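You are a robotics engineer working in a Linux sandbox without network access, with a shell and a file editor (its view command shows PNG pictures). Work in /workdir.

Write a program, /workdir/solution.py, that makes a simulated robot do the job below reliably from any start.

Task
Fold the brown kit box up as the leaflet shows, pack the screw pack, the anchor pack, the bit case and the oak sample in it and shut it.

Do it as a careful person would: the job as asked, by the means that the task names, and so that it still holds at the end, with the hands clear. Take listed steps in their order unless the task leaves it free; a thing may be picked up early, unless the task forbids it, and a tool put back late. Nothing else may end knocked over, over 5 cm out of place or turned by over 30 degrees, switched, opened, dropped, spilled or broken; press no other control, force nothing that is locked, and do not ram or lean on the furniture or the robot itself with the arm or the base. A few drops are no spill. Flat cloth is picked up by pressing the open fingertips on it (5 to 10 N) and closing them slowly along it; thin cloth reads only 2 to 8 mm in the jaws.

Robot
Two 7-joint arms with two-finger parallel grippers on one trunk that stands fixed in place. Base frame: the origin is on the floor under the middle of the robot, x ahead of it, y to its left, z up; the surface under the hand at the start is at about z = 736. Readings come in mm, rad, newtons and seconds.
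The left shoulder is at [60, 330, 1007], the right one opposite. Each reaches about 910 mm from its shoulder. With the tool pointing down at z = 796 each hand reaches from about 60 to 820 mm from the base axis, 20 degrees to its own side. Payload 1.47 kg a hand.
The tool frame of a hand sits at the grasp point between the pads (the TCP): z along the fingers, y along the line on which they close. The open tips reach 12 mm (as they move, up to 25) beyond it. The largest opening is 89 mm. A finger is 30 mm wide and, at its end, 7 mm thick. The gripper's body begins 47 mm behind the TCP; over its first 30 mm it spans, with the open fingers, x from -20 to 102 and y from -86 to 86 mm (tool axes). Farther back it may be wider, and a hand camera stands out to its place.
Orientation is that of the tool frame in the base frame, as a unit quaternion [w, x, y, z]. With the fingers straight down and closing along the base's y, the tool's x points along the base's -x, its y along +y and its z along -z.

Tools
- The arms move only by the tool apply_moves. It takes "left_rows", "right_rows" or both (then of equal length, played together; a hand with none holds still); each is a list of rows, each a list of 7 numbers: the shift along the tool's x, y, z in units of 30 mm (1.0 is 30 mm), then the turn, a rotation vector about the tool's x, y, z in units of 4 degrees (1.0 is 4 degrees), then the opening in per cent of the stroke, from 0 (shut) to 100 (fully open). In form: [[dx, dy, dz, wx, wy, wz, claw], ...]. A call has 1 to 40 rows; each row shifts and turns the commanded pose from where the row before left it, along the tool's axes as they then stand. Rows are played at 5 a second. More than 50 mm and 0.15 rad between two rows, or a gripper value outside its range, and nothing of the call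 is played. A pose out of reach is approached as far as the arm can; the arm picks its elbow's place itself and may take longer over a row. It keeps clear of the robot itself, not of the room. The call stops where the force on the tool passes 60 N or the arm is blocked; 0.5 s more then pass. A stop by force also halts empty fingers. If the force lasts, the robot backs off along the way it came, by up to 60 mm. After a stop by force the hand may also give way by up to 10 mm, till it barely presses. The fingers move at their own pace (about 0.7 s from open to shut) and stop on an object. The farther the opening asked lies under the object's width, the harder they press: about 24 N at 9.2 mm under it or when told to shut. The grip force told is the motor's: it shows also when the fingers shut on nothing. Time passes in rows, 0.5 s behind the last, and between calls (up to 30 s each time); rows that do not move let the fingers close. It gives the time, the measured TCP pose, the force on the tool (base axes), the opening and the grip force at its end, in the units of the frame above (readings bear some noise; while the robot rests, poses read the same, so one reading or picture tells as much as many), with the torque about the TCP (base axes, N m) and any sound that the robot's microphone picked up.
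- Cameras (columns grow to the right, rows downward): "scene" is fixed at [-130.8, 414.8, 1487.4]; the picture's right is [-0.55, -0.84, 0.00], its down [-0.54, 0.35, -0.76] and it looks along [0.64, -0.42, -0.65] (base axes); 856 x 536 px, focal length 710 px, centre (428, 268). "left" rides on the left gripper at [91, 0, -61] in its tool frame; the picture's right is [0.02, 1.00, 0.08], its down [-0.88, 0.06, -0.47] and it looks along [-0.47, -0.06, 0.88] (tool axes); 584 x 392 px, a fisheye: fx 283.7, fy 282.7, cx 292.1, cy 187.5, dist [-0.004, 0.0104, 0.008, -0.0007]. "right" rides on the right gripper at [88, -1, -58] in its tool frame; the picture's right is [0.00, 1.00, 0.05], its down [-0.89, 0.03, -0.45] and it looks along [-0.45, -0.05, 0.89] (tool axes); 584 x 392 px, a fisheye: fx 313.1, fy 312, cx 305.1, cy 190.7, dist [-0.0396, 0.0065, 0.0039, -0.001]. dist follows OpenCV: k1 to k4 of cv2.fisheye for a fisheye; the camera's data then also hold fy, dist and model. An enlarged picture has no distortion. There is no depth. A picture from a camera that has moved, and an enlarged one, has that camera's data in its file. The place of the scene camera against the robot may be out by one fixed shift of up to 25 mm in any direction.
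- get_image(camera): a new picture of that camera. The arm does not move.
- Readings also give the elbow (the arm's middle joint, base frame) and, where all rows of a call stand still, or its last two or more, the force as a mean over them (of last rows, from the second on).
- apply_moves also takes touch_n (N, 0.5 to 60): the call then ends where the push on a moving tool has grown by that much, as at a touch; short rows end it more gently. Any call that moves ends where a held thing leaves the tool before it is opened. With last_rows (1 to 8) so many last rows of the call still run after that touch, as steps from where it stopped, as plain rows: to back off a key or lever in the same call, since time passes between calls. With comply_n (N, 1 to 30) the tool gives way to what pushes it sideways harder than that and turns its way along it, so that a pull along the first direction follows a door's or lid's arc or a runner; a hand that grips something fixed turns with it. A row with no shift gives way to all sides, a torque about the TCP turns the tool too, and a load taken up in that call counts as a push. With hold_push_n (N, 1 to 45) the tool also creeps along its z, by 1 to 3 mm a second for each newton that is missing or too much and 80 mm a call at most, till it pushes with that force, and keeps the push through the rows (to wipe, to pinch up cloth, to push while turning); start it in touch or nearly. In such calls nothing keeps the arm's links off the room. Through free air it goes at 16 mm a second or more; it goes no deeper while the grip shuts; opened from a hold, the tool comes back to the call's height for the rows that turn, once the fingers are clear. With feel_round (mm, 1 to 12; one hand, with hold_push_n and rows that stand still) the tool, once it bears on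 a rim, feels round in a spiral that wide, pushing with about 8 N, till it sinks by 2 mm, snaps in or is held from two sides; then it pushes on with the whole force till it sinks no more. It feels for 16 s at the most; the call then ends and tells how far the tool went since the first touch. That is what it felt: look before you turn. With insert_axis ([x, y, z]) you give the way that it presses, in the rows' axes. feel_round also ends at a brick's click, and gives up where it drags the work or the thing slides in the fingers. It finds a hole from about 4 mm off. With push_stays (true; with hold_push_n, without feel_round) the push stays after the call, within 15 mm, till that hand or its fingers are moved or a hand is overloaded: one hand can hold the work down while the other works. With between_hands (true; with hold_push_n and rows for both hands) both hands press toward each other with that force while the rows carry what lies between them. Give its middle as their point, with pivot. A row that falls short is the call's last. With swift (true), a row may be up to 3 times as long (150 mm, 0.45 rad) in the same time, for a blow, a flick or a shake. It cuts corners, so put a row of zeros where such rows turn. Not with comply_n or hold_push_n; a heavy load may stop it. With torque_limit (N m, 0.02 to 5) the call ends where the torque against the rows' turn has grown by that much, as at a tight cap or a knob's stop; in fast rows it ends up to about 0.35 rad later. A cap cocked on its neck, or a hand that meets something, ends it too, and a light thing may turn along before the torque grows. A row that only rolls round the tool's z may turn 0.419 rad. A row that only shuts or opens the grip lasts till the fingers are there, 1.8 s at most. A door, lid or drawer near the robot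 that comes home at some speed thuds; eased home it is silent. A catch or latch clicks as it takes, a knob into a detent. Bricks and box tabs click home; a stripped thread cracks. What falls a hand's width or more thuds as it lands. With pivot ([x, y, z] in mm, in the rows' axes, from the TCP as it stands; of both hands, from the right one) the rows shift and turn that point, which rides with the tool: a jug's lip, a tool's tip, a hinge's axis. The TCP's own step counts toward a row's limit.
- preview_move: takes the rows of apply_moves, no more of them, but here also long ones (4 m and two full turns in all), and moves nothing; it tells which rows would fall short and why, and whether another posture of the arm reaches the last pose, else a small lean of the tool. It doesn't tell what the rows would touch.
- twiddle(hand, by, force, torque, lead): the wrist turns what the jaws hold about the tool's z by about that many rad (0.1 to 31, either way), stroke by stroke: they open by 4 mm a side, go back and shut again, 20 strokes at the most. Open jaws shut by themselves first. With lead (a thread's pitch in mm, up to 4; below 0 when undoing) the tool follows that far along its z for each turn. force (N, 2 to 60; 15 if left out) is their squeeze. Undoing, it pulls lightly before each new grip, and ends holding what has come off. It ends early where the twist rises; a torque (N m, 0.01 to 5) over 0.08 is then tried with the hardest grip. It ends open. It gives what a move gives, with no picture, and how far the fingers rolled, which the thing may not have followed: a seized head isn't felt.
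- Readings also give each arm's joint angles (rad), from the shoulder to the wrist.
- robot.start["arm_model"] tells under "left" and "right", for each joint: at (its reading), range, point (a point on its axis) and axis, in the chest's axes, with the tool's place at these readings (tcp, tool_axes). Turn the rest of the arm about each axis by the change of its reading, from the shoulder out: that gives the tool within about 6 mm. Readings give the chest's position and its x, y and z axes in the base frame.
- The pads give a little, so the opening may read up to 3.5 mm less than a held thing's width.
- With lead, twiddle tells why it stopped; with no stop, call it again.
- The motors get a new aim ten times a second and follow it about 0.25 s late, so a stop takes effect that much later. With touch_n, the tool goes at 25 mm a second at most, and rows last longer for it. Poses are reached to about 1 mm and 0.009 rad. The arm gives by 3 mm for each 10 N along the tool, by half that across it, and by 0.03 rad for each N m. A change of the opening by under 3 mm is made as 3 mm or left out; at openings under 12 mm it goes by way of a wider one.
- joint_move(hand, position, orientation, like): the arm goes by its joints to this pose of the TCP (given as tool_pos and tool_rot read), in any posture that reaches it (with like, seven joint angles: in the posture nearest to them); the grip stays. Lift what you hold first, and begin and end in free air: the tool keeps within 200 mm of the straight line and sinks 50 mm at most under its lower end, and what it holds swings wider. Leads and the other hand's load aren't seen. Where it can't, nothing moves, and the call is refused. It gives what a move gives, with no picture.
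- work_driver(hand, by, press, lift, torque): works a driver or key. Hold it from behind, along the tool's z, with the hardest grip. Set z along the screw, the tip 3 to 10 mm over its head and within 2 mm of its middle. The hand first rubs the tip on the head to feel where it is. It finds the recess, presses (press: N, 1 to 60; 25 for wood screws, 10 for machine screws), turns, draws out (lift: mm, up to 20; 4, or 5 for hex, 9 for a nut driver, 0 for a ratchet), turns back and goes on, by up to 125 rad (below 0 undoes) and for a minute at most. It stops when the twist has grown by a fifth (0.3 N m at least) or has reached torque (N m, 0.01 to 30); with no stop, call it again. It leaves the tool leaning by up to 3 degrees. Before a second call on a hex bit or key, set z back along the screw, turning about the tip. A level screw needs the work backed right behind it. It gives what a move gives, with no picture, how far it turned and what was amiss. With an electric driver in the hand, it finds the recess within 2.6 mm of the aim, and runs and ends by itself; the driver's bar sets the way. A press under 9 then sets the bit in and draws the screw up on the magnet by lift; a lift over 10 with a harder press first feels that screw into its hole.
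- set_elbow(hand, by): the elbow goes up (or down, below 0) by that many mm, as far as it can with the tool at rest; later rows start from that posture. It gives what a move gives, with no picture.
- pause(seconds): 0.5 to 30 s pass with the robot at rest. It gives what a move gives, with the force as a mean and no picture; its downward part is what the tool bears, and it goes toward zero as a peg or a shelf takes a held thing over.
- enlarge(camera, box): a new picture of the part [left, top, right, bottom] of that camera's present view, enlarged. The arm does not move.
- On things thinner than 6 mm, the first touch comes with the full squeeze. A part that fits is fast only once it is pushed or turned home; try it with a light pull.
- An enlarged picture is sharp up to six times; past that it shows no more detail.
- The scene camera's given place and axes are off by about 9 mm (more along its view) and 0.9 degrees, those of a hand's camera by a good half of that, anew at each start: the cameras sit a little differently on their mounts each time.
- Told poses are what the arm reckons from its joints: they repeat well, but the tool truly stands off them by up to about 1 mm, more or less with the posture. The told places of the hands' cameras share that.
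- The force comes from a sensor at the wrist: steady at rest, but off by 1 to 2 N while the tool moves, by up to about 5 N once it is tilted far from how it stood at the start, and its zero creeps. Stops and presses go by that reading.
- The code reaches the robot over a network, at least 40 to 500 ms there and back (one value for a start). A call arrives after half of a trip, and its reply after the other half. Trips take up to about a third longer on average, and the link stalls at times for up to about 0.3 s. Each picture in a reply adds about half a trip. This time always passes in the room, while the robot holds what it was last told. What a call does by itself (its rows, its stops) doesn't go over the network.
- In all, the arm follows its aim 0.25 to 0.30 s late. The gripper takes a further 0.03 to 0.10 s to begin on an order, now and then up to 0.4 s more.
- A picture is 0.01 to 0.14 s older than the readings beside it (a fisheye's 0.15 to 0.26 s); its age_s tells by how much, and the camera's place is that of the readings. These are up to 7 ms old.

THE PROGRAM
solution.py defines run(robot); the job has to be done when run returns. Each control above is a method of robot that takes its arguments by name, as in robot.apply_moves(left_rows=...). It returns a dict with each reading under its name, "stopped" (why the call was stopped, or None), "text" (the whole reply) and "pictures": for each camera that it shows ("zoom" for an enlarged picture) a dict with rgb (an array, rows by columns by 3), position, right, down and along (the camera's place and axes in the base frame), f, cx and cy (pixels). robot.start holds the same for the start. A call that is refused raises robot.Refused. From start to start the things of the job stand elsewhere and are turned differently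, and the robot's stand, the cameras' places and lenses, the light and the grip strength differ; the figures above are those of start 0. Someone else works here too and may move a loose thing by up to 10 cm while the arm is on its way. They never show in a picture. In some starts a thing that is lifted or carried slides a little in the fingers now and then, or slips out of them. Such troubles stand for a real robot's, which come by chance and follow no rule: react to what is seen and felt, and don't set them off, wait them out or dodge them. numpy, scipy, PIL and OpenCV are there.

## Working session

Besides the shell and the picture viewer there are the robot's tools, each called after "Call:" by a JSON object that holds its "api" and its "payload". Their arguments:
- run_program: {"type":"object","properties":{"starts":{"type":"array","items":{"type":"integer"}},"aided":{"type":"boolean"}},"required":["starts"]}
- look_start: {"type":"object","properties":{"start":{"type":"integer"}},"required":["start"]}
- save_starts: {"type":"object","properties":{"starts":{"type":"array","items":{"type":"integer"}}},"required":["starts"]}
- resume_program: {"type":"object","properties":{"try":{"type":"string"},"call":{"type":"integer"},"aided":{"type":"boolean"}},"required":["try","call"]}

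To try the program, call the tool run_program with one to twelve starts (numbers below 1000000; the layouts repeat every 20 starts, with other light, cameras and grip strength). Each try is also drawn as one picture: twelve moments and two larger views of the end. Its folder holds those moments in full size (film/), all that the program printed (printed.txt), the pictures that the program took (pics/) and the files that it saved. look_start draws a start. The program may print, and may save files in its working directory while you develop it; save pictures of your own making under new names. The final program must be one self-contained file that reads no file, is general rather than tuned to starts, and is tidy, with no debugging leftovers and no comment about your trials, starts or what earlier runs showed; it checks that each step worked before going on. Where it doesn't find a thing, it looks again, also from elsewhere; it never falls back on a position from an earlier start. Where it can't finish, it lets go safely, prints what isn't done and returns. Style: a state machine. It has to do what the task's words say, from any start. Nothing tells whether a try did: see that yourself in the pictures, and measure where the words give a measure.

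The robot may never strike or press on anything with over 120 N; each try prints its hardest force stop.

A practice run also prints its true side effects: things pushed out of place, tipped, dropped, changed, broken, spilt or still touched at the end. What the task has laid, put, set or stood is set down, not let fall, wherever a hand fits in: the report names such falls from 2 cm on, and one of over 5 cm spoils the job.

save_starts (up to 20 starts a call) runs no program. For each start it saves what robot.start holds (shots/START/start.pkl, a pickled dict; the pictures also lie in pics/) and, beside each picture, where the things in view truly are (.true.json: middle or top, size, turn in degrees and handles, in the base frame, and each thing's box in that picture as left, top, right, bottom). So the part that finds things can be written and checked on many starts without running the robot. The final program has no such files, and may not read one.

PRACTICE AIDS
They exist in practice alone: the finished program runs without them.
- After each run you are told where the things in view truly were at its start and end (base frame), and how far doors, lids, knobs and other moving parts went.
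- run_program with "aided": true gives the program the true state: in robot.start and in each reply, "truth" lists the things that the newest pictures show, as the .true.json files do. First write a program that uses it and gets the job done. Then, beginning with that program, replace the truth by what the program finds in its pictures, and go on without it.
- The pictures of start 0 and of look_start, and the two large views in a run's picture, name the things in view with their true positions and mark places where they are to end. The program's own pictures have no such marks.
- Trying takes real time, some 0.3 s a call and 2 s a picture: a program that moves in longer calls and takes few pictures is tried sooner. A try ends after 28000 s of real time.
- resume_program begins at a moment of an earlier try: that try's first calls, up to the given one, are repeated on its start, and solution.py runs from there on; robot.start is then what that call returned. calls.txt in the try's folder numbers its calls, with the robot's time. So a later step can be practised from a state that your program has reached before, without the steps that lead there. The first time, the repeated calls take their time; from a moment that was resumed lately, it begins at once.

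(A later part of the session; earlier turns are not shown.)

Call:
{"api": "run_program", "payload": {"starts": [212,217,201,202,205,206,207,208,210,211,213,214], "aided": true}}

```text
start 212: the program ran to its end; ended at 990 s after 522 calls; force stops 0; side effects: none; picture: runs/062_start212/film.png
truly, at the start (base frame, mm): brown kit box middle [437.0, 38.0, 743.0], turned -154.0 degrees; screw pack middle [438.0, -348.0, 751.0], turned -27.0 degrees; brown kit box inside top [438.0, 37.0, 745.0], turned -154.0 degrees; anchor pack middle [322.0, 370.0, 751.0], turned -51.0 degrees; bit case middle [649.0, -270.0, 750.0], turned 107.0 degrees; oak sample middle [413.0, 350.0, 751.0], turned -86.0 degrees; brown kit box right lid wing middle [409.0, -185.0, 743.0], turned to 0.0 degrees (shut 90.0, open 0.0); brown kit box inner wall middle [371.0, 171.0, 743.0], turned to -0.0 degrees (shut 90.0, open 0.0); brown kit box wall top middle [383.0, 147.0, 743.0], turned to -0.0 degrees (shut 90.0, open 0.0); brown kit box front wall middle [395.0, 123.0, 743.0], turned to -0.0 degrees (shut 90.0, open 0.0); brown kit box left front ear middle [514.0, 187.0, 743.0], turned to -0.0 degrees (shut 90.0, open 0.0); brown kit box right back ear middle [358.0, -106.0, 743.0], turned to 0.0 degrees (shut 90.0, open 0.0); brown kit box lid middle [519.0, -126.0, 743.0], turned to -0.0 degrees (shut 90.0, open 0.0); brown kit box lid flap middle [557.0, -203.0, 743.0], turned to 0.0 degrees (shut 90.0, open 0.0); brown kit box back wall middle [480.0, -47.0, 743.0], turned to -0.0 degrees (shut 90.0, open 0.0); brown kit box left side middle [558.0, 98.0, 743.0], turned to 0.0 degrees (shut 90.0, open 0.0)
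truly, at the end (base frame, mm): brown kit box middle [449.0, 74.0, 743.0], turned -178.0 degrees; screw pack middle [438.0, -348.0, 751.0], turned -27.0 degrees; brown kit box inside top [449.0, 72.0, 745.0], turned -178.0 degrees; anchor pack middle [322.0, 370.0, 751.0], turned -51.0 degrees; bit case middle [649.0, -270.0, 750.0], turned 107.0 degrees; oak sample middle [413.0, 350.0, 751.0], turned -86.0 degrees; brown kit box lid flap middle [455.0, -133.0, 880.0], turned to 45.0 degrees (shut 90.0, open 0.0); brown kit box lid middle [454.0, -82.0, 818.0], turned to 0.4 degrees (shut 90.0, open 0.0); brown kit box right lid wing middle [348.0, -76.0, 833.0], turned to 92.8 degrees (shut 90.0, open 0.0); brown kit box wall top middle [447.0, 141.0, 792.0], turned to 89.1 degrees (shut 90.0, open 0.0); brown kit box left lid wing middle [559.0, -70.0, 833.0], turned to 93.2 degrees (shut 90.0, open 0.0); brown kit box front wall middle [447.0, 145.0, 768.0], turned to 89.4 degrees (shut 90.0, open 0.0); brown kit box back wall middle [452.0, -15.0, 759.0], turned to 40.5 degrees (shut 90.0, open 0.0); brown kit box right side middle [338.0, 71.0, 768.0], turned to 89.4 degrees (shut 90.0, open 0.0); brown kit box left side middle [560.0, 77.0, 768.0], turned to 90.9 degrees (shut 90.0, open 0.0); brown kit box right back ear middle [367.0, 4.0, 768.0], turned to 89.4 degrees (shut 90.0, open 0.0)
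truly, parts that move: brown kit box right lid wing turns from 90 (shut) to 0 (open) degrees: 0 at the start, -0.2 to 168.4 on the way, 92.8 at the end; brown kit box inner wall turns from 90 (shut) to 0 (open) degrees: -0 at the start, -0.6 to 103.8 on the way, 90.1 at the end; brown kit box wall top turns from 90 (shut) to 0 (open) degrees: -0 at the start, -1 to 98.7 on the way, 89.1 at the end; brown kit box front wall turns from 90 (shut) to 0 (open) degrees: -0 at the start, -0 to 90.5 on the way, 89.4 at the end; brown kit box left front ear turns from 90 (shut) to 0 (open) degrees: -0 at the start, -1 to 150.5 on the way, 89.6 at the end; brown kit box right back ear turns from 90 (shut) to 0 (open) degrees: 0 at the start, 0 to 158 on the way, 89.4 at the end; brown kit box lid turns from 90 (shut) to 0 (open) degrees: -0 at the start, -0.1 to 12.4 on the way, 0.4 at the end; brown kit box lid flap turns from 90 (shut) to 0 (open) degrees: 0 at the start, -0.7 to 88.5 on the way, 45 at the end
Stopped, because the screw pack could not be reached. Not done: packing the screw pack, packing the anchor pack, packing the bit case, packing the oak sample, shutting the lid.

start 217: the program ran to its end; ended at 681 s after 408 calls; force stops 1, the hardest at 60 N; side effects: none; picture: runs/062_start217/film.png
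truly, at the start (base frame, mm): brown kit box middle [430.0, 271.0, 734.0], turned -171.0 degrees; screw pack middle [633.0, -189.0, 741.0], turned 149.0 degrees; brown kit box inside top [430.0, 270.0, 735.0], turned -171.0 degrees; anchor pack middle [365.0, 520.0, 742.0], turned -167.0 degrees; bit case middle [411.0, -159.0, 740.0], turned 18.0 degrees; oak sample middle [646.0, 513.0, 741.0], turned -22.0 degrees; brown kit box lid flap middle [471.0, -1.0, 734.0], turned to 0.0 degrees (shut 90.0, open 0.0); brown kit box lid middle [458.0, 85.0, 734.0], turned to 0.0 degrees (shut 90.0, open 0.0); brown kit box front wall middle [416.0, 367.0, 734.0], turned to -0.0 degrees (shut 90.0, open 0.0); brown kit box wall top middle [412.0, 393.0, 734.0], turned to -0.0 degrees (shut 90.0, open 0.0); brown kit box inner wall middle [408.0, 417.0, 734.0], turned to 0.0 degrees (shut 90.0, open 0.0); brown kit box right lid wing middle [339.0, 64.0, 734.0], turned to 0.0 degrees (shut 90.0, open 0.0); brown kit box right front ear middle [285.0, 353.0, 734.0], turned to -0.0 degrees (shut 90.0, open 0.0); brown kit box left lid wing middle [579.0, 100.0, 734.0], turned to 0.0 degrees (shut 90.0, open 0.0); brown kit box right side middle [300.0, 252.0, 734.0], turned to 0.0 degrees (shut 90.0, open 0.0); brown kit box back wall middle [445.0, 176.0, 734.0], turned to -0.0 degrees (shut 90.0, open 0.0)
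truly, at the end (base frame, mm): brown kit box inside top [414.0, 30.0, 735.0], turned -176.0 degrees; brown kit box wall top middle [409.0, 103.0, 778.0], turned to 88.4 degrees (shut 90.0, open 0.0); brown kit box front wall middle [408.0, 106.0, 756.0], turned to 89.3 degrees (shut 90.0, open 0.0); brown kit box back wall middle [419.0, -43.0, 756.0], turned to 87.2 degrees (shut 90.0, open 0.0); brown kit box inner wall middle [409.0, 99.0, 757.0], turned to 90.7 degrees (shut 90.0, open 0.0); brown kit box lid flap middle [409.0, 95.0, 756.0], turned to 85.3 degrees (shut 90.0, open 0.0); brown kit box lid middle [414.0, 25.0, 776.0], turned to 94.3 degrees (shut 90.0, open 0.0); brown kit box right lid wing middle [310.0, 20.0, 760.0], turned to 91.3 degrees (shut 90.0, open 0.0); brown kit box right side middle [305.0, 24.0, 756.0], turned to 89.4 degrees (shut 90.0, open 0.0); brown kit box left side middle [522.0, 40.0, 756.0], turned to 90.7 degrees (shut 90.0, open 0.0); leaflet middle [775.0, 231.0, 865.0], turned -97.0 degrees
truly, parts that move: brown kit box lid flap turns from 90 (shut) to 0 (open) degrees: 0 at the start, -0.4 to 100.7 on the way, 85.3 at the end; brown kit box lid turns from 90 (shut) to 0 (open) degrees: 0 at the start, -0.3 to 94.3 on the way, 94.3 at the end; brown kit box front wall turns from 90 (shut) to 0 (open) degrees: -0 at the start, -0 to 90.6 on the way, 89.3 at the end; brown kit box wall top turns from 90 (shut) to 0 (open) degrees: -0 at the start, -0.9 to 98.9 on the way, 88.4 at the end; brown kit box inner wall turns from 90 (shut) to 0 (open) degrees: 0 at the start, -0.8 to 109.3 on the way, 90.7 at the end; brown kit box right lid wing turns from 90 (shut) to 0 (open) degrees: 0 at the start, -0.7 to 170.3 on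 the way, 91.3 at the end; brown kit box right front ear turns from 90 (shut) to 0 (open) degrees: -0 at the start, -0 to 150.2 on the way, 89.6 at the end; brown kit box left lid wing turns from 90 (shut) to 0 (open) degrees: 0 at the start, 0 to 166.9 on the way, 89.2 at the end

start 201: the program ran to its end; ended at 725 s after 401 calls; force stops 0; side effects: none; picture: runs/062_start201/film.png
truly, at the start (base frame, mm): brown kit box middle [535.0, 29.0, 737.0], turned -168.0 degrees; screw pack middle [786.0, 353.0, 745.0], turned 152.0 degrees; brown kit box inside top [535.0, 28.0, 738.0], turned -168.0 degrees; anchor pack middle [709.0, -367.0, 744.0], turned 114.0 degrees; bit case middle [467.0, 385.0, 744.0], turned 109.0 degrees; oak sample middle [549.0, -371.0, 744.0], turned -49.0 degrees; brown kit box inner wall middle [501.0, 189.0, 737.0], turned to -0.0 degrees (shut 90.0, open 0.0); brown kit box wall top middle [507.0, 161.0, 737.0], turned to -0.0 degrees (shut 90.0, open 0.0); brown kit box front wall middle [513.0, 132.0, 737.0], turned to -0.0 degrees (shut 90.0, open 0.0); brown kit box right front ear middle [383.0, 106.0, 737.0], turned to -0.0 degrees (shut 90.0, open 0.0); brown kit box right lid wing middle [457.0, -199.0, 737.0], turned to 0.0 degrees (shut 90.0, open 0.0); brown kit box right back ear middle [425.0, -100.0, 737.0], turned to 0.0 degrees (shut 90.0, open 0.0); brown kit box left front ear middle [643.0, 160.0, 737.0], turned to -0.0 degrees (shut 90.0, open 0.0); brown kit box lid middle [576.0, -171.0, 737.0], turned to 0.0 degrees (shut 90.0, open 0.0); brown kit box back wall middle [556.0, -74.0, 737.0], turned to -0.0 degrees (shut 90.0, open 0.0); brown kit box right side middle [404.0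, 2.0, 737.0], turned to 0.0 degrees (shut 90.0, open 0.0)
truly, at the end (base frame, mm): brown kit box wall top middle [466.0, 223.0, 789.0], turned to 90.4 degrees (shut 90.0, open 0.0); brown kit box front wall middle [466.0, 226.0, 763.0], turned to 89.5 degrees (shut 90.0, open 0.0); brown kit box back wall middle [467.0, 67.0, 763.0], turned to 87.7 degrees (shut 90.0, open 0.0); brown kit box inner wall middle [466.0, 219.0, 763.0], turned to 88.8 degrees (shut 90.0, open 0.0); brown kit box lid flap middle [466.0, 215.0, 763.0], turned to 85.9 degrees (shut 90.0, open 0.0); brown kit box lid middle [467.0, 140.0, 787.0], turned to 93.9 degrees (shut 90.0, open 0.0); brown kit box right lid wing middle [365.0, 142.0, 767.0], turned to 93.0 degrees (shut 90.0, open 0.0); brown kit box left side middle [574.0, 149.0, 763.0], turned to 89.5 degrees (shut 90.0, open 0.0); brown kit box right side middle [359.0, 146.0, 763.0], turned to 89.5 degrees (shut 90.0, open 0.0); leaflet middle [856.0, -70.0, 868.0], turned -92.0 degrees
truly, parts that move: brown kit box inner wall turns from 90 (shut) to 0 (open) degrees: -0 at the start, -1.1 to 99.9 on the way, 88.8 at the end; brown kit box wall top turns from 90 (shut) to 0 (open) degrees: -0 at the start, -0 to 98.6 on the way, 90.4 at the end; brown kit box front wall turns from 90 (shut) to 0 (open) degrees: -0 at the start, -0 to 90.5 on the way, 89.5 at the end; brown kit box right front ear turns from 90 (shut) to 0 (open) degrees: -0 at the start, -0 to 151.1 on the way, 89.6 at the end; brown kit box right lid wing turns from 90 (shut) to 0 (open) degrees: 0 at the start, -0.6 to 170.4 on the way, 93 at the end; brown kit box right back ear turns from 90 (shut) to 0 (open) degrees: 0 at the start, 0 to 156.8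 on the way, 89.5 at the end; brown kit box left front ear turns from 90 (shut) to 0 (open) degrees: -0 at the start, -1.2 to 150.9 on the way, 89.6 at the end; brown kit box lid turns from 90 (shut) to 0 (open) degrees: 0 at the start, -0.6 to 93.9 on the way, 93.9 at the end

start 202: the program ran to its end; ended at 711 s after 382 calls; force stops 0; side effects: none; picture: runs/062_start202/film.png
truly, at the start (base frame, mm): brown kit box middle [498.0, 156.0, 748.0], turned -167.0 degrees; screw pack middle [618.0, -263.0, 756.0], turned -82.0 degrees; brown kit box inside top [498.0, 155.0, 749.0], turned -167.0 degrees; anchor pack middle [641.0, 471.0, 756.0], turned -150.0 degrees; bit case middle [451.0, -201.0, 754.0], turned 8.0 degrees; oak sample middle [553.0, 408.0, 755.0], turned -153.0 degrees; brown kit box inner wall middle [463.0, 308.0, 748.0], turned to -0.0 degrees (shut 90.0, open 0.0); brown kit box wall top middle [469.0, 284.0, 748.0], turned to -0.0 degrees (shut 90.0, open 0.0); brown kit box front wall middle [474.0, 259.0, 748.0], turned to -0.0 degrees (shut 90.0, open 0.0); brown kit box right lid wing middle [426.0, -73.0, 748.0], turned to 0.0 degrees (shut 90.0, open 0.0); brown kit box right back ear middle [394.0, 25.0, 748.0], turned to 0.0 degrees (shut 90.0, open 0.0); brown kit box right front ear middle [345.0, 234.0, 748.0], turned to -0.0 degrees (shut 90.0, open 0.0); brown kit box left front ear middle [601.0, 293.0, 748.0], turned to -0.0 degrees (shut 90.0, open 0.0); brown kit box lid middle [544.0, -43.0, 748.0], turned to 0.0 degrees (shut 90.0, open 0.0); brown kit box back wall middle [521.0, 54.0, 748.0], turned to -0.0 degrees (shut 90.0, open 0.0); brown kit box right side middle [370.0,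 127.0, 748.0], turned to 0.0 degrees (shut 90.0, open 0.0)
truly, at the end (base frame, mm): brown kit box middle [471.0, 127.0, 748.0], turned 180.0 degrees; screw pack middle [412.0, 146.0, 759.0], turned -90.0 degrees; brown kit box inside top [471.0, 125.0, 749.0], turned 180.0 degrees; anchor pack middle [641.0, 471.0, 756.0], turned -150.0 degrees; bit case middle [451.0, -203.0, 754.0], turned 6.0 degrees; oak sample middle [553.0, 408.0, 755.0], turned -153.0 degrees; brown kit box lid flap middle [471.0, -118.0, 886.0], turned to 43.5 degrees (shut 90.0, open 0.0); brown kit box lid middle [471.0, -53.0, 822.0], turned to -0.2 degrees (shut 90.0, open 0.0); brown kit box left lid wing middle [575.0, -45.0, 837.0], turned to 89.5 degrees (shut 90.0, open 0.0); brown kit box right lid wing middle [367.0, -45.0, 837.0], turned to 91.8 degrees (shut 90.0, open 0.0); brown kit box back wall middle [471.0, 26.0, 762.0], turned to 37.3 degrees (shut 90.0, open 0.0); brown kit box left back ear middle [554.0, 47.0, 770.0], turned to 89.1 degrees (shut 90.0, open 0.0); brown kit box right back ear middle [387.0, 47.0, 770.0], turned to 88.6 degrees (shut 90.0, open 0.0); brown kit box left side middle [580.0, 127.0, 770.0], turned to 90.4 degrees (shut 90.0, open 0.0); brown kit box right side middle [361.0, 127.0, 770.0], turned to 89.5 degrees (shut 90.0, open 0.0); brown kit box wall top middle [471.0, 206.0, 792.0], turned to 90.8 degrees (shut 90.0, open 0.0)
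truly, parts that move: brown kit box inner wall turns from 90 (shut) to 0 (open) degrees: -0 at the start, -0.6 to 99.8 on the way, 88.3 at the end; brown kit box wall top turns from 90 (shut) to 0 (open) degrees: -0 at the start, -0.9 to 98.6 on the way, 90.8 at the end; brown kit box front wall turns from 90 (shut) to 0 (open) degrees: -0 at the start, -0 to 90.6 on the way, 89.3 at the end; brown kit box right lid wing turns from 90 (shut) to 0 (open) degrees: 0 at the start, -1.2 to 167.8 on the way, 91.8 at the end; brown kit box right back ear turns from 90 (shut) to 0 (open) degrees: 0 at the start, 0 to 157 on the way, 88.6 at the end; brown kit box right front ear turns from 90 (shut) to 0 (open) degrees: -0 at the start, -0 to 151 on the way, 89.6 at the end; brown kit box left front ear turns from 90 (shut) to 0 (open) degrees: -0 at the start, -0.2 to 150.4 on the way, 89.6 at the end; brown kit box lid turns from 90 (shut) to 0 (open) degrees: 0 at the start, -0.6 to 13.6 on the way, -0.2 at the end
Stopped, because the anchor pack could not be reached. Not done: packing the anchor pack, packing the bit case, packing the oak sample, shutting the lid.

start 205: the program ran to its end; ended at 679 s after 353 calls; force stops 0; side effects: none; picture: runs/062_start205/film.png
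truly, at the start (base frame, mm): brown kit box middle [469.0, -77.0, 743.0], turned 25.0 degrees; screw pack middle [498.0, -368.0, 751.0], turned -87.0 degrees; brown kit box inside top [468.0, -76.0, 744.0], turned 25.0 degrees; anchor pack middle [392.0, 409.0, 750.0], turned -83.0 degrees; bit case middle [636.0, -404.0, 749.0], turned -64.0 degrees; oak sample middle [581.0, 394.0, 750.0], turned -132.0 degrees; brown kit box lid middle [383.0, 109.0, 743.0], turned to -0.0 degrees (shut 90.0, open 0.0); brown kit box left front ear middle [394.0, -232.0, 743.0], turned to -0.0 degrees (shut 90.0, open 0.0); brown kit box lid flap middle [342.0, 196.0, 743.0], turned to 0.0 degrees (shut 90.0, open 0.0); brown kit box front wall middle [513.0, -173.0, 743.0], turned to -0.0 degrees (shut 90.0, open 0.0); brown kit box left side middle [348.0, -133.0, 743.0], turned to 0.0 degrees (shut 90.0, open 0.0); brown kit box wall top middle [525.0, -198.0, 743.0], turned to -0.0 degrees (shut 90.0, open 0.0); brown kit box back wall middle [425.0, 18.0, 743.0], turned to -0.0 degrees (shut 90.0, open 0.0); brown kit box inner wall middle [536.0, -222.0, 743.0], turned to -0.0 degrees (shut 90.0, open 0.0); brown kit box left lid wing middle [270.0, 60.0, 743.0], turned to 0.0 degrees (shut 90.0, open 0.0); brown kit box right lid wing middle [493.0, 163.0, 743.0], turned to 0.0 degrees (shut 90.0, open 0.0)
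truly, at the end (base frame, mm): brown kit box middle [458.0, -106.0, 743.0], turned -1.0 degrees; brown kit box wall top middle [457.0, -184.0, 791.0], turned to 91.2 degrees (shut 90.0, open 0.0); brown kit box front wall middle [457.0, -187.0, 767.0], turned to 89.4 degrees (shut 90.0, open 0.0); brown kit box back wall middle [458.0, -23.0, 767.0], turned to 87.5 degrees (shut 90.0, open 0.0); brown kit box inner wall middle [457.0, -180.0, 767.0], turned to 88.0 degrees (shut 90.0, open 0.0); brown kit box lid flap middle [457.0, -175.0, 767.0], turned to 85.5 degrees (shut 90.0, open 0.0); brown kit box lid middle [458.0, -99.0, 788.0], turned to 94.1 degrees (shut 90.0, open 0.0); brown kit box right lid wing middle [562.0, -102.0, 770.0], turned to 89.5 degrees (shut 90.0, open 0.0); brown kit box left side middle [348.0, -105.0, 767.0], turned to 89.6 degrees (shut 90.0, open 0.0); brown kit box right side middle [566.0, -107.0, 767.0], turned to 90.9 degrees (shut 90.0, open 0.0)
truly, parts that move: brown kit box lid turns from 90 (shut) to 0 (open) degrees: -0 at the start, -0.6 to 94.1 on the way, 94.1 at the end; brown kit box left front ear turns from 90 (shut) to 0 (open) degrees: -0 at the start, -0 to 152.8 on the way, 89.6 at the end; brown kit box lid flap turns from 90 (shut) to 0 (open) degrees: 0 at the start, -0.9 to 100.4 on the way, 85.5 at the end; brown kit box front wall turns from 90 (shut) to 0 (open) degrees: -0 at the start, -0 to 93.1 on the way, 89.4 at the end; brown kit box left side turns from 90 (shut) to 0 (open) degrees: 0 at the start, 0 to 131.7 on the way, 89.6 at the end; brown kit box wall top turns from 90 (shut) to 0 (open) degrees: -0 at the start, -0.9 to 98.8 on the way, 91.2 at the end; brown kit box back wall turns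 from 90 (shut) to 0 (open) degrees: -0 at the start, -0 to 90.5 on the way, 87.5 at the end; brown kit box inner wall turns from 90 (shut) to 0 (open) degrees: -0 at the start, -1.3 to 106.6 on the way, 88 at the end

start 206: the program ran to its end; ended at 638 s after 352 calls; force stops 0; side effects: none; picture: runs/062_start206/film.png
truly, at the start (base frame, mm): brown kit box middle [442.0, 105.0, 751.0], turned 156.0 degrees; screw pack middle [453.0, -406.0, 758.0], turned 65.0 degrees; brown kit box inside top [441.0, 104.0, 753.0], turned 156.0 degrees; anchor pack middle [479.0, 351.0, 759.0], turned -14.0 degrees; bit case middle [378.0, -266.0, 759.0], turned 27.0 degrees; oak sample middle [591.0, 391.0, 759.0], turned -157.0 degrees; brown kit box left lid wing middle [476.0, -122.0, 751.0], turned to 0.0 degrees (shut 90.0, open 0.0); brown kit box lid middle [363.0, -68.0, 751.0], turned to -0.0 degrees (shut 90.0, open 0.0); brown kit box front wall middle [482.0, 194.0, 751.0], turned to -0.0 degrees (shut 90.0, open 0.0); brown kit box left back ear middle [525.0, -39.0, 751.0], turned to 0.0 degrees (shut 90.0, open 0.0); brown kit box right front ear middle [360.0, 253.0, 751.0], turned to -0.0 degrees (shut 90.0, open 0.0); brown kit box wall top middle [493.0, 219.0, 751.0], turned to -0.0 degrees (shut 90.0, open 0.0); brown kit box inner wall middle [504.0, 243.0, 751.0], turned to -0.0 degrees (shut 90.0, open 0.0); brown kit box lid flap middle [327.0, -148.0, 751.0], turned to 0.0 degrees (shut 90.0, open 0.0); brown kit box right side middle [318.0, 161.0, 751.0], turned to 0.0 degrees (shut 90.0, open 0.0); brown kit box back wall middle [401.0, 16.0, 751.0], turned to -0.0 degrees (shut 90.0, open 0.0)
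truly, at the end (base frame, mm): brown kit box wall top middle [454.0, 167.0, 799.0], turned to 88.5 degrees (shut 90.0, open 0.0); brown kit box front wall middle [454.0, 171.0, 776.0], turned to 89.4 degrees (shut 90.0, open 0.0); brown kit box back wall middle [455.0, 23.0, 775.0], turned to 87.5 degrees (shut 90.0, open 0.0); brown kit box inner wall middle [454.0, 163.0, 776.0], turned to 90.6 degrees (shut 90.0, open 0.0); brown kit box lid flap middle [454.0, 159.0, 775.0], turned to 85.3 degrees (shut 90.0, open 0.0); brown kit box lid middle [454.0, 90.0, 797.0], turned to 94.4 degrees (shut 90.0, open 0.0); brown kit box right side middle [343.0, 96.0, 775.0], turned to 89.5 degrees (shut 90.0, open 0.0); brown kit box left side middle [566.0, 98.0, 775.0], turned to 90.4 degrees (shut 90.0, open 0.0)
truly, parts that move: brown kit box left lid wing turns from 90 (shut) to 0 (open) degrees: 0 at the start, 0 to 165.8 on the way, 89.8 at the end; brown kit box lid turns from 90 (shut) to 0 (open) degrees: -0 at the start, -0.3 to 94.4 on the way, 94.4 at the end; brown kit box front wall turns from 90 (shut) to 0 (open) degrees: -0 at the start, -0 to 92.6 on the way, 89.4 at the end; brown kit box left back ear turns from 90 (shut) to 0 (open) degrees: 0 at the start, -0.4 to 157.8 on the way, 89.4 at the end; brown kit box right front ear turns from 90 (shut) to 0 (open) degrees: -0 at the start, -0 to 150.2 on the way, 89.6 at the end; brown kit box wall top turns from 90 (shut) to 0 (open) degrees: -0 at the start, -1.1 to 98.9 on the way, 88.5 at the end; brown kit box inner wall turns from 90 (shut) to 0 (open) degrees: -0 at the start, -0.9 to 109.4 on the way, 90.6 at the end; brown kit box lid flap turns from 90 (shut) to 0 (open) degrees: 0 at the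 start, -0.7 to 98.6 on the way, 85.3 at the end

start 207: the program ran to its end; ended at 637 s after 346 calls; force stops 0; side effects: none; picture: runs/062_start207/film.png
truly, at the start (base frame, mm): brown kit box middle [412.0, 17.0, 749.0], turned -174.0 degrees; screw pack middle [368.0, 461.0, 756.0], turned 68.0 degrees; brown kit box inside top [412.0, 15.0, 751.0], turned -174.0 degrees; anchor pack middle [508.0, -348.0, 757.0], turned 48.0 degrees; bit case middle [779.0, -264.0, 756.0], turned -19.0 degrees; oak sample middle [351.0, 278.0, 757.0], turned 75.0 degrees; brown kit box lid middle [431.0, -181.0, 749.0], turned to 0.0 degrees (shut 90.0, open 0.0); brown kit box lid flap middle [440.0, -274.0, 749.0], turned to 0.0 degrees (shut 90.0, open 0.0); brown kit box left lid wing middle [545.0, -173.0, 749.0], turned to 0.0 degrees (shut 90.0, open 0.0); brown kit box back wall middle [422.0, -85.0, 749.0], turned to -0.0 degrees (shut 90.0, open 0.0); brown kit box right lid wing middle [318.0, -195.0, 749.0], turned to 0.0 degrees (shut 90.0, open 0.0); brown kit box left back ear middle [545.0, -72.0, 749.0], turned to 0.0 degrees (shut 90.0, open 0.0); brown kit box inner wall middle [397.0, 171.0, 749.0], turned to 0.0 degrees (shut 90.0, open 0.0); brown kit box wall top middle [400.0, 145.0, 749.0], turned to -0.0 degrees (shut 90.0, open 0.0); brown kit box front wall middle [402.0, 119.0, 749.0], turned to -0.0 degrees (shut 90.0, open 0.0); brown kit box right back ear middle [298.0, -96.0, 749.0], turned to 0.0 degrees (shut 90.0, open 0.0)
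truly, at the end (base frame, mm): brown kit box inside top [441.0, 32.0, 751.0], turned -180.0 degrees; brown kit box wall top middle [441.0, 110.0, 795.0], turned to 88.4 degrees (shut 90.0, open 0.0); brown kit box back wall middle [442.0, -47.0, 772.0], turned to 87.3 degrees (shut 90.0, open 0.0); brown kit box front wall middle [440.0, 113.0, 772.0], turned to 89.4 degrees (shut 90.0, open 0.0); brown kit box inner wall middle [441.0, 106.0, 773.0], turned to 90.7 degrees (shut 90.0, open 0.0); brown kit box lid flap middle [441.0, 101.0, 772.0], turned to 85.4 degrees (shut 90.0, open 0.0); brown kit box lid middle [441.0, 26.0, 793.0], turned to 94.3 degrees (shut 90.0, open 0.0); brown kit box left lid wing middle [538.0, 29.0, 775.0], turned to 89.9 degrees (shut 90.0, open 0.0); brown kit box right lid wing middle [345.0, 28.0, 775.0], turned to 92.1 degrees (shut 90.0, open 0.0); brown kit box left side middle [542.0, 34.0, 772.0], turned to 90.2 degrees (shut 90.0, open 0.0); brown kit box right side middle [340.0, 33.0, 772.0], turned to 89.4 degrees (shut 90.0, open 0.0); leaflet middle [799.0, 120.0, 880.0], turned -76.0 degrees
truly, parts that move: brown kit box lid turns from 90 (shut) to 0 (open) degrees: 0 at the start, -0.6 to 94.3 on the way, 94.3 at the end; brown kit box lid flap turns from 90 (shut) to 0 (open) degrees: 0 at the start, -1 to 102.8 on the way, 85.4 at the end; brown kit box left lid wing turns from 90 (shut) to 0 (open) degrees: 0 at the start, 0 to 165 on the way, 89.9 at the end; brown kit box back wall turns from 90 (shut) to 0 (open) degrees: -0 at the start, -0 to 90.6 on the way, 87.3 at the end; brown kit box right lid wing turns from 90 (shut) to 0 (open) degrees: 0 at the start, 0 to 168.8 on the way, 92.1 at the end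; brown kit box left back ear turns from 90 (shut) to 0 (open) degrees: 0 at the start, 0 to 157.9 on the way, 89.4 at the end; brown kit box inner wall turns from 90 (shut) to 0 (open) degrees: 0 at the start, -1.2 to 109.4 on the way, 90.7 at the end; brown kit box wall top turns from 90 (shut) to 0 (open) degrees: -0 at the start, -1 to 98.7 on the way, 88.4 at the end

start 208: the program ran to its end; ended at 645 s after 372 calls; force stops 0; side effects: none; picture: runs/062_start208/film.png
truly, at the start (base frame, mm): brown kit box middle [464.0, 28.0, 741.0], turned 180.0 degrees; screw pack middle [437.0, 307.0, 749.0], turned 26.0 degrees; brown kit box inside top [464.0, 26.0, 743.0], turned 180.0 degrees; anchor pack middle [544.0, -363.0, 750.0], turned -73.0 degrees; bit case middle [624.0, -342.0, 749.0], turned 81.0 degrees; oak sample middle [663.0, 338.0, 749.0], turned -96.0 degrees; brown kit box inner wall middle [464.0, 184.0, 741.0], turned to -0.0 degrees (shut 90.0, open 0.0); brown kit box wall top middle [464.0, 157.0, 741.0], turned to -0.0 degrees (shut 90.0, open 0.0); brown kit box front wall middle [464.0, 129.0, 741.0], turned to -0.0 degrees (shut 90.0, open 0.0); brown kit box lid middle [463.0, -170.0, 741.0], turned to 0.0 degrees (shut 90.0, open 0.0); brown kit box back wall middle [463.0, -74.0, 741.0], turned to -0.0 degrees (shut 90.0, open 0.0); brown kit box left front ear middle [596.0, 131.0, 741.0], turned to -0.0 degrees (shut 90.0, open 0.0); brown kit box right lid wing middle [342.0, -173.0, 741.0], turned to 0.0 degrees (shut 90.0, open 0.0); brown kit box lid flap middle [463.0, -261.0, 741.0], turned to 0.0 degrees (shut 90.0, open 0.0); brown kit box right back ear middle [332.0, -73.0, 741.0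], turned to 0.0 degrees (shut 90.0, open 0.0); brown kit box left lid wing middle [585.0, -173.0, 741.0], turned to 0.0 degrees (shut 90.0, open 0.0)
truly, at the end (base frame, mm): brown kit box middle [445.0, 80.0, 741.0], turned -179.0 degrees; brown kit box inside top [445.0, 78.0, 743.0], turned -179.0 degrees; brown kit box wall top middle [444.0, 153.0, 791.0], turned to 88.1 degrees (shut 90.0, open 0.0); brown kit box front wall middle [444.0, 156.0, 766.0], turned to 89.4 degrees (shut 90.0, open 0.0); brown kit box back wall middle [446.0, 2.0, 766.0], turned to 87.4 degrees (shut 90.0, open 0.0); brown kit box inner wall middle [444.0, 149.0, 767.0], turned to 91.1 degrees (shut 90.0, open 0.0); brown kit box lid flap middle [444.0, 145.0, 769.0], turned to 86.5 degrees (shut 90.0, open 0.0); brown kit box lid middle [445.0, 72.0, 790.0], turned to 93.2 degrees (shut 90.0, open 0.0); brown kit box right lid wing middle [343.0, 74.0, 771.0], turned to 93.7 degrees (shut 90.0, open 0.0); brown kit box left side middle [552.0, 81.0, 766.0], turned to 90.1 degrees (shut 90.0, open 0.0); brown kit box right side middle [337.0, 78.0, 766.0], turned to 89.3 degrees (shut 90.0, open 0.0); leaflet middle [829.0, -150.0, 873.0], turned -97.0 degrees
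truly, parts that move: brown kit box inner wall turns from 90 (shut) to 0 (open) degrees: -0 at the start, -0.9 to 109.3 on the way, 91.1 at the end; brown kit box wall top turns from 90 (shut) to 0 (open) degrees: -0 at the start, -1.2 to 98.7 on the way, 88.1 at the end; brown kit box front wall turns from 90 (shut) to 0 (open) degrees: -0 at the start, -0 to 90.5 on the way, 89.4 at the end; brown kit box lid turns from 90 (shut) to 0 (open) degrees: 0 at the start, -0.8 to 93.2 on the way, 93.2 at the end; brown kit box back wall turns from 90 (shut) to 0 (open) degrees: -0 at the start, -0 to 90.5 on the way, 87.4 at the end; brown kit box left front ear turns from 90 (shut) to 0 (open) degrees: -0 at the start, -1.6 to 149.9 on the way, 89.6 at the end; brown kit box right lid wing turns from 90 (shut) to 0 (open) degrees: 0 at the start, -0.6 to 172 on the way, 93.7 at the end; brown kit box lid flap turns from 90 (shut) to 0 (open) degrees: 0 at the start, -1 to 101.7 on the way, 86.5 at the end

start 210: the program ran to its end; ended at 551 s after 292 calls; force stops 0; side effects: none; picture: runs/062_start210/film.png
truly, at the start (base frame, mm): brown kit box middle [510.0, 31.0, 741.0], turned 175.0 degrees; screw pack middle [511.0, -420.0, 749.0], turned -160.0 degrees; brown kit box inside top [510.0, 29.0, 743.0], turned 175.0 degrees; anchor pack middle [487.0, -346.0, 748.0], turned 99.0 degrees; bit case middle [463.0, 323.0, 748.0], turned -118.0 degrees; oak sample middle [744.0, 393.0, 749.0], turned 161.0 degrees; brown kit box lid flap middle [486.0, -237.0, 741.0], turned to 0.0 degrees (shut 90.0, open 0.0); brown kit box right lid wing middle [370.0, -144.0, 741.0], turned to 0.0 degrees (shut 90.0, open 0.0); brown kit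 box lid middle [494.0, -153.0, 741.0], turned to 0.0 degrees (shut 90.0, open 0.0); brown kit box right front ear middle [386.0, 142.0, 741.0], turned to -0.0 degrees (shut 90.0, open 0.0); brown kit box right back ear middle [369.0, -51.0, 741.0], turned to 0.0 degrees (shut 90.0, open 0.0); brown kit box back wall middle [502.0, -63.0, 741.0], turned to -0.0 degrees (shut 90.0, open 0.0); brown kit box inner wall middle [523.0, 177.0, 741.0], turned to -0.0 degrees (shut 90.0, open 0.0); brown kit box wall top middle [521.0, 151.0, 741.0], turned to -0.0 degrees (shut 90.0, open 0.0); brown kit box front wall middle [518.0, 125.0, 741.0], turned to -0.0 degrees (shut 90.0, open 0.0); brown kit box left lid wing middle [616.0, -166.0, 741.0], turned to 0.0 degrees (shut 90.0, open 0.0)
truly, at the end (base frame, mm): brown kit box middle [455.0, 71.0, 741.0], turned -179.0 degrees; screw pack middle [509.0, -416.0, 749.0], turned -160.0 degrees; brown kit box inside top [455.0, 69.0, 743.0], turned -179.0 degrees; anchor pack middle [499.0, -361.0, 748.0], turned 110.0 degrees; bit case middle [463.0, 323.0, 748.0], turned -118.0 degrees; oak sample middle [744.0, 393.0, 749.0], turned 161.0 degrees; brown kit box lid flap middle [459.0, -138.0, 877.0], turned to 44.6 degrees (shut 90.0, open 0.0); brown kit box wall top middle [454.0, 140.0, 786.0], turned to 89.5 degrees (shut 90.0, open 0.0); brown kit box front wall middle [454.0, 143.0, 764.0], turned to 89.4 degrees (shut 90.0, open 0.0); brown kit box inner wall middle [454.0, 136.0, 764.0], turned to 89.6 degrees (shut 90.0, open 0.0); brown kit box lid middle [458.0, -86.0, 814.0], turned to 0.4 degrees (shut 90.0, open 0.0); brown kit box left lid wing middle [564.0, -75.0, 829.0], turned to 91.7 degrees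 (shut 90.0, open 0.0); brown kit box right side middle [344.0, 69.0, 764.0], turned to 89.2 degrees (shut 90.0, open 0.0); brown kit box left side middle [566.0, 73.0, 764.0], turned to 90.4 degrees (shut 90.0, open 0.0); brown kit box right lid wing middle [350.0, -79.0, 829.0], turned to 85.5 degrees (shut 90.0, open 0.0); brown kit box right back ear middle [370.0, 0.0, 764.0], turned to 89.0 degrees (shut 90.0, open 0.0)
truly, parts that move: brown kit box lid flap turns from 90 (shut) to 0 (open) degrees: 0 at the start, -0.4 to 88.7 on the way, 44.6 at the end; brown kit box right lid wing turns from 90 (shut) to 0 (open) degrees: 0 at the start, -1.1 to 167.2 on the way, 85.5 at the end; brown kit box lid turns from 90 (shut) to 0 (open) degrees: 0 at the start, -0.2 to 13.2 on the way, 0.4 at the end; brown kit box right front ear turns from 90 (shut) to 0 (open) degrees: -0 at the start, -0 to 152.4 on the way, 89.6 at the end; brown kit box right back ear turns from 90 (shut) to 0 (open) degrees: 0 at the start, 0 to 157.6 on the way, 89 at the end; brown kit box back wall turns from 90 (shut) to 0 (open) degrees: -0 at the start, -0 to 51.5 on the way, 40.6 at the end; brown kit box inner wall turns from 90 (shut) to 0 (open) degrees: -0 at the start, -1.5 to 103.5 on the way, 89.6 at the end; brown kit box wall top turns from 90 (shut) to 0 (open) degrees: -0 at the start, -0.9 to 98.4 on the way, 89.5 at the end
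Stopped, because the screw pack was not gripped. Not done: packing the screw pack, packing the anchor pack, packing the bit case, packing the oak sample, shutting the lid.

start 211: the program ran to its end; ended at 723 s after 412 calls; force stops 0; side effects: none; picture: runs/062_start211/film.png
truly, at the start (base frame, mm): brown kit box middle [419.0, 63.0, 747.0], turned 161.0 degrees; screw pack middle [346.0, -322.0, 755.0], turned -138.0 degrees; brown kit box inside top [418.0, 61.0, 749.0], turned 161.0 degrees; anchor pack middle [547.0, 476.0, 755.0], turned -121.0 degrees; bit case middle [476.0, -296.0, 755.0], turned -20.0 degrees; oak sample middle [425.0, 338.0, 755.0], turned -11.0 degrees; brown kit box inner wall middle [467.0, 204.0, 747.0], turned to 0.0 degrees (shut 90.0, open 0.0); brown kit box wall top middle [459.0, 180.0, 747.0], turned to -0.0 degrees (shut 90.0, open 0.0); brown kit box right front ear middle [336.0, 198.0, 747.0], turned to -0.0 degrees (shut 90.0, open 0.0); brown kit box lid middle [358.0, -117.0, 747.0], turned to 0.0 degrees (shut 90.0, open 0.0); brown kit box back wall middle [387.0, -29.0, 747.0], turned to -0.0 degrees (shut 90.0, open 0.0); brown kit box front wall middle [451.0, 155.0, 747.0], turned to -0.0 degrees (shut 90.0, open 0.0); brown kit box left lid wing middle [463.0, -156.0, 747.0], turned to 0.0 degrees (shut 90.0, open 0.0); brown kit box left back ear middle [503.0, -68.0, 747.0], turned to 0.0 degrees (shut 90.0, open 0.0); brown kit box lid flap middle [329.0, -200.0, 747.0], turned to 0.0 degrees (shut 90.0, open 0.0); brown kit box right lid wing middle [250.0, -83.0, 747.0], turned to 0.0 degrees (shut 90.0, open 0.0)
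truly, at the end (base frame, mm): brown kit box middle [432.0, 64.0, 747.0], turned 179.0 degrees; screw pack middle [377.0, 79.0, 758.0], turned 90.0 degrees; brown kit box inside top [432.0, 63.0, 749.0], turned 179.0 degrees; anchor pack middle [547.0, 476.0, 755.0], turned -121.0 degrees; bit case middle [476.0, -296.0, 755.0], turned -20.0 degrees; oak sample middle [425.0, 338.0, 755.0], turned -11.0 degrees; brown kit box lid flap middle [429.0, -157.0, 881.0], turned to 43.0 degrees (shut 90.0, open 0.0); brown kit box lid middle [430.0, -100.0, 819.0], turned to 0.0 degrees (shut 90.0, open 0.0); brown kit box left lid wing middle [525.0, -93.0, 834.0], turned to 91.6 degrees (shut 90.0, open 0.0); brown kit box right lid wing middle [335.0, -91.0, 834.0], turned to 91.3 degrees (shut 90.0, open 0.0); brown kit box back wall middle [431.0, -28.0, 761.0], turned to 38.8 degrees (shut 90.0, open 0.0); brown kit box left back ear middle [506.0, -8.0, 769.0], turned to 89.7 degrees (shut 90.0, open 0.0); brown kit box right back ear middle [356.0, -7.0, 770.0], turned to 88.8 degrees (shut 90.0, open 0.0); brown kit box left side middle [532.0, 63.0, 770.0], turned to 90.6 degrees (shut 90.0, open 0.0); brown kit box right side middle [331.0, 65.0, 770.0], turned to 89.5 degrees (shut 90.0, open 0.0); brown kit box wall top middle [432.0, 137.0, 792.0], turned to 91.0 degrees (shut 90.0, open 0.0)
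truly, parts that move: brown kit box inner wall turns from 90 (shut) to 0 (open) degrees: 0 at the start, -0.7 to 110.7 on the way, 88.1 at the end; brown kit box wall top turns from 90 (shut) to 0 (open) degrees: -0 at the start, -0.8 to 98.8 on the way, 91 at the end; brown kit box right front ear turns from 90 (shut) to 0 (open) degrees: -0 at the start, -0 to 151 on the way, 89.6 at the end; brown kit box lid turns from 90 (shut) to 0 (open) degrees: 0 at the start, -0.4 to 13.2 on the way, 0 at the end; brown kit box back wall turns from 90 (shut) to 0 (open) degrees: -0 at the start, -0 to 53 on the way, 38.8 at the end; brown kit box front wall turns from 90 (shut) to 0 (open) degrees: -0 at the start, -0 to 90.6 on the way, 89.4 at the end; brown kit box left lid wing turns from 90 (shut) to 0 (open) degrees: 0 at the start, 0 to 167.5 on the way, 91.6 at the end; brown kit box left back ear turns from 90 (shut) to 0 (open) degrees: 0 at the start, -0.8 to 159.2 on the way, 89.7 at the end
Stopped, because the anchor pack could not be reached. Not done: packing the anchor pack, packing the bit case, packing the oak sample, shutting the lid.

start 213: the program ran to its end; ended at 812 s after 407 calls; force stops 0; side effects: none; picture: runs/062_start213/film.png
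truly, at the start (base frame, mm): brown kit box middle [493.0, 67.0, 735.0], turned -174.0 degrees; screw pack middle [482.0, 463.0, 743.0], turned -119.0 degrees; brown kit box inside top [494.0, 65.0, 737.0], turned -174.0 degrees; anchor pack middle [396.0, -290.0, 743.0], turned -78.0 degrees; bit case middle [557.0, -358.0, 742.0], turned 82.0 degrees; oak sample middle [589.0, 476.0, 743.0], turned 94.0 degrees; brown kit box back wall middle [505.0, -44.0, 735.0], turned to -0.0 degrees (shut 90.0, open 0.0); brown kit box right back ear middle [382.0, -56.0, 735.0], turned to 0.0 degrees (shut 90.0, open 0.0); brown kit box lid middle [516.0, -149.0, 735.0], turned to 0.0 degrees (shut 90.0, open 0.0); brown kit box right lid wing middle [404.0, -164.0, 735.0], turned to 0.0 degrees (shut 90.0, open 0.0); brown kit box right side middle [370.0, 54.0, 735.0], turned to 0.0 degrees (shut 90.0, open 0.0); brown kit box inner wall middle [476.0, 235.0, 735.0], turned to -0.0 degrees (shut 90.0, open 0.0); brown kit box right front ear middle [359.0, 163.0, 735.0], turned to -0.0 degrees (shut 90.0, open 0.0); brown kit box lid flap middle [527.0, -249.0, 735.0], turned to 0.0 degrees (shut 90.0, open 0.0); brown kit box wall top middle [479.0, 206.0, 735.0], turned to -0.0 degrees (shut 90.0, open 0.0); brown kit box left back ear middle [628.0, -30.0, 735.0], turned to 0.0 degrees (shut 90.0, open 0.0)
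truly, at the end (base frame, mm): brown kit box middle [448.0, 77.0, 735.0], turned -180.0 degrees; screw pack middle [482.0, 463.0, 743.0], turned -119.0 degrees; brown kit box inside top [448.0, 75.0, 737.0], turned -180.0 degrees; anchor pack middle [396.0, -290.0, 743.0], turned -78.0 degrees; bit case middle [557.0, -358.0, 742.0], turned 82.0 degrees; oak sample middle [589.0, 476.0, 743.0], turned 94.0 degrees; brown kit box lid flap middle [449.0, -183.0, 880.0], turned to 43.9 degrees (shut 90.0, open 0.0); brown kit box lid middle [449.0, -115.0, 812.0], turned to -0.2 degrees (shut 90.0, open 0.0); brown kit box left lid wing middle [540.0, -105.0, 831.0], turned to 92.7 degrees (shut 90.0, open 0.0); brown kit box right lid wing middle [357.0, -106.0, 831.0], turned to 93.4 degrees (shut 90.0, open 0.0); brown kit box back wall middle [448.0, -29.0, 751.0], turned to 35.9 degrees (shut 90.0, open 0.0); brown kit box left back ear middle [516.0, -4.0, 761.0], turned to 89.7 degrees (shut 90.0, open 0.0); brown kit box right back ear middle [380.0, -4.0, 762.0], turned to 90.1 degrees (shut 90.0, open 0.0); brown kit box wall top middle [447.0, 159.0, 788.0], turned to 90.2 degrees (shut 90.0, open 0.0); brown kit box front wall middle [447.0, 162.0, 762.0], turned to 89.5 degrees (shut 90.0, open 0.0); brown kit box left front ear middle [516.0, 159.0, 761.0], turned to 89.6 degrees (shut 90.0, open 0.0)
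truly, parts that move: brown kit box back wall turns from 90 (shut) to 0 (open) degrees: -0 at the start, -0 to 52.8 on the way, 35.9 at the end; brown kit box right back ear turns from 90 (shut) to 0 (open) degrees: 0 at the start, -0.1 to 159.4 on the way, 90.1 at the end; brown kit box lid turns from 90 (shut) to 0 (open) degrees: 0 at the start, -0.9 to 13.4 on the way, -0.2 at the end; brown kit box right lid wing turns from 90 (shut) to 0 (open) degrees: 0 at the start, -0.2 to 170.2 on the way, 93.4 at the end; brown kit box right side turns from 90 (shut) to 0 (open) degrees: 0 at the start, 0 to 133.5 on the way, 89.4 at the end; brown kit box inner wall turns from 90 (shut) to 0 (open) degrees: -0 at the start, -3.6 to 102.3 on the way, 89.1 at the end; brown kit box right front ear turns from 90 (shut) to 0 (open) degrees: -0 at the start, -0 to 151.6 on the way, 89.6 at the end; brown kit box lid flap turns from 90 (shut) to 0 (open) degrees: 0 at the start, -1.2 to 88.2 on the way, 43.9 at the end
Stopped, because the screw pack could not be reached. Not done: packing the screw pack, packing the anchor pack, packing the bit case, packing the oak sample, shutting the lid.

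start 214: the program ran to its end; ended at 643 s after 350 calls; force stops 0; side effects: none; picture: runs/062_start214/film.png
truly, at the start (base frame, mm): brown kit box middle [507.0, 134.0, 740.0], turned -153.0 degrees; screw pack middle [526.0, -232.0, 748.0], turned -161.0 degrees; brown kit box inside top [508.0, 132.0, 742.0], turned -153.0 degrees; anchor pack middle [606.0, 598.0, 748.0], turned 33.0 degrees; bit case middle [612.0, -270.0, 748.0], turned 109.0 degrees; oak sample middle [389.0, 486.0, 748.0], turned -158.0 degrees; brown kit box right lid wing middle [492.0, -102.0, 740.0], turned to 0.0 degrees (shut 90.0, open 0.0); brown kit box right back ear middle [437.0, -17.0, 740.0], turned to 0.0 degrees (shut 90.0, open 0.0); brown kit box lid middle [598.0, -44.0, 740.0], turned to 0.0 degrees (shut 90.0, open 0.0); brown kit box back wall middle [554.0, 43.0, 740.0], turned to -0.0 degrees (shut 90.0, open 0.0); brown kit box right side middle [390.0, 73.0, 740.0], turned to 0.0 degrees (shut 90.0, open 0.0); brown kit box lid flap middle [641.0, -126.0, 740.0], turned to 0.0 degrees (shut 90.0, open 0.0); brown kit box left lid wing middle [708.0, 9.0, 740.0], turned to 0.0 degrees (shut 90.0, open 0.0); brown kit box right front ear middle [343.0, 166.0, 740.0], turned to -0.0 degrees (shut 90.0, open 0.0); brown kit box left back ear middle [671.0, 103.0, 740.0], turned to 0.0 degrees (shut 90.0, open 0.0); brown kit box front wall middle [460.0, 225.0, 740.0], turned to -0.0 degrees (shut 90.0, open 0.0)
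truly, at the end (base frame, mm): brown kit box middle [464.0, 109.0, 740.0], turned -178.0 degrees; screw pack middle [526.0, -232.0, 748.0], turned -161.0 degrees; brown kit box inside top [464.0, 108.0, 742.0], turned -178.0 degrees; anchor pack middle [606.0, 598.0, 748.0], turned 33.0 degrees; bit case middle [612.0, -270.0, 748.0], turned 109.0 degrees; oak sample middle [389.0, 486.0, 748.0], turned -158.0 degrees; brown kit box lid flap middle [470.0, -124.0, 881.0], turned to 43.5 degrees (shut 90.0, open 0.0); brown kit box left lid wing middle [569.0, -52.0, 833.0], turned to 93.5 degrees (shut 90.0, open 0.0); brown kit box lid middle [468.0, -64.0, 816.0], turned to 0.1 degrees (shut 90.0, open 0.0); brown kit box wall top middle [462.0, 183.0, 791.0], turned to 90.1 degrees (shut 90.0, open 0.0); brown kit box front wall middle [462.0, 187.0, 766.0], turned to 89.4 degrees (shut 90.0, open 0.0); brown kit box inner wall middle [462.0, 179.0, 766.0], turned to 89.1 degrees (shut 90.0, open 0.0); brown kit box right lid wing middle [368.0, -58.0, 833.0], turned to 93.6 degrees (shut 90.0, open 0.0); brown kit box left side middle [570.0, 112.0, 766.0], turned to 90.4 degrees (shut 90.0, open 0.0); brown kit box left back ear middle [544.0, 37.0, 765.0], turned to 88.2 degrees (shut 90.0, open 0.0); brown kit box back wall middle [466.0, 12.0, 756.0], turned to 38.0 degrees (shut 90.0, open 0.0)
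truly, parts that move: brown kit box right lid wing turns from 90 (shut) to 0 (open) degrees: 0 at the start, -1.9 to 170.6 on the way, 93.6 at the end; brown kit box right back ear turns from 90 (shut) to 0 (open) degrees: 0 at the start, 0 to 157.7 on the way, 89 at the end; brown kit box lid turns from 90 (shut) to 0 (open) degrees: 0 at the start, -0.5 to 12.6 on the way, 0.1 at the end; brown kit box back wall turns from 90 (shut) to 0 (open) degrees: -0 at the start, -0 to 50.8 on the way, 38 at the end; brown kit box right side turns from 90 (shut) to 0 (open) degrees: 0 at the start, 0 to 131.7 on the way, 89.4 at the end; brown kit box lid flap turns from 90 (shut) to 0 (open) degrees: 0 at the start, -1.1 to 87.8 on the way, 43.5 at the end; brown kit box left lid wing turns from 90 (shut) to 0 (open) degrees: 0 at the start, 0 to 170.1 on the way, 93.5 at the end; brown kit box right front ear turns from 90 (shut) to 0 (open) degrees: -0 at the start, -0 to 152.4 on the way, 89.6 at the end
Stopped, because the screw pack was not found. Not done: packing the screw pack, packing the anchor pack, packing the bit case, packing the oak sample, shutting the lid.
```

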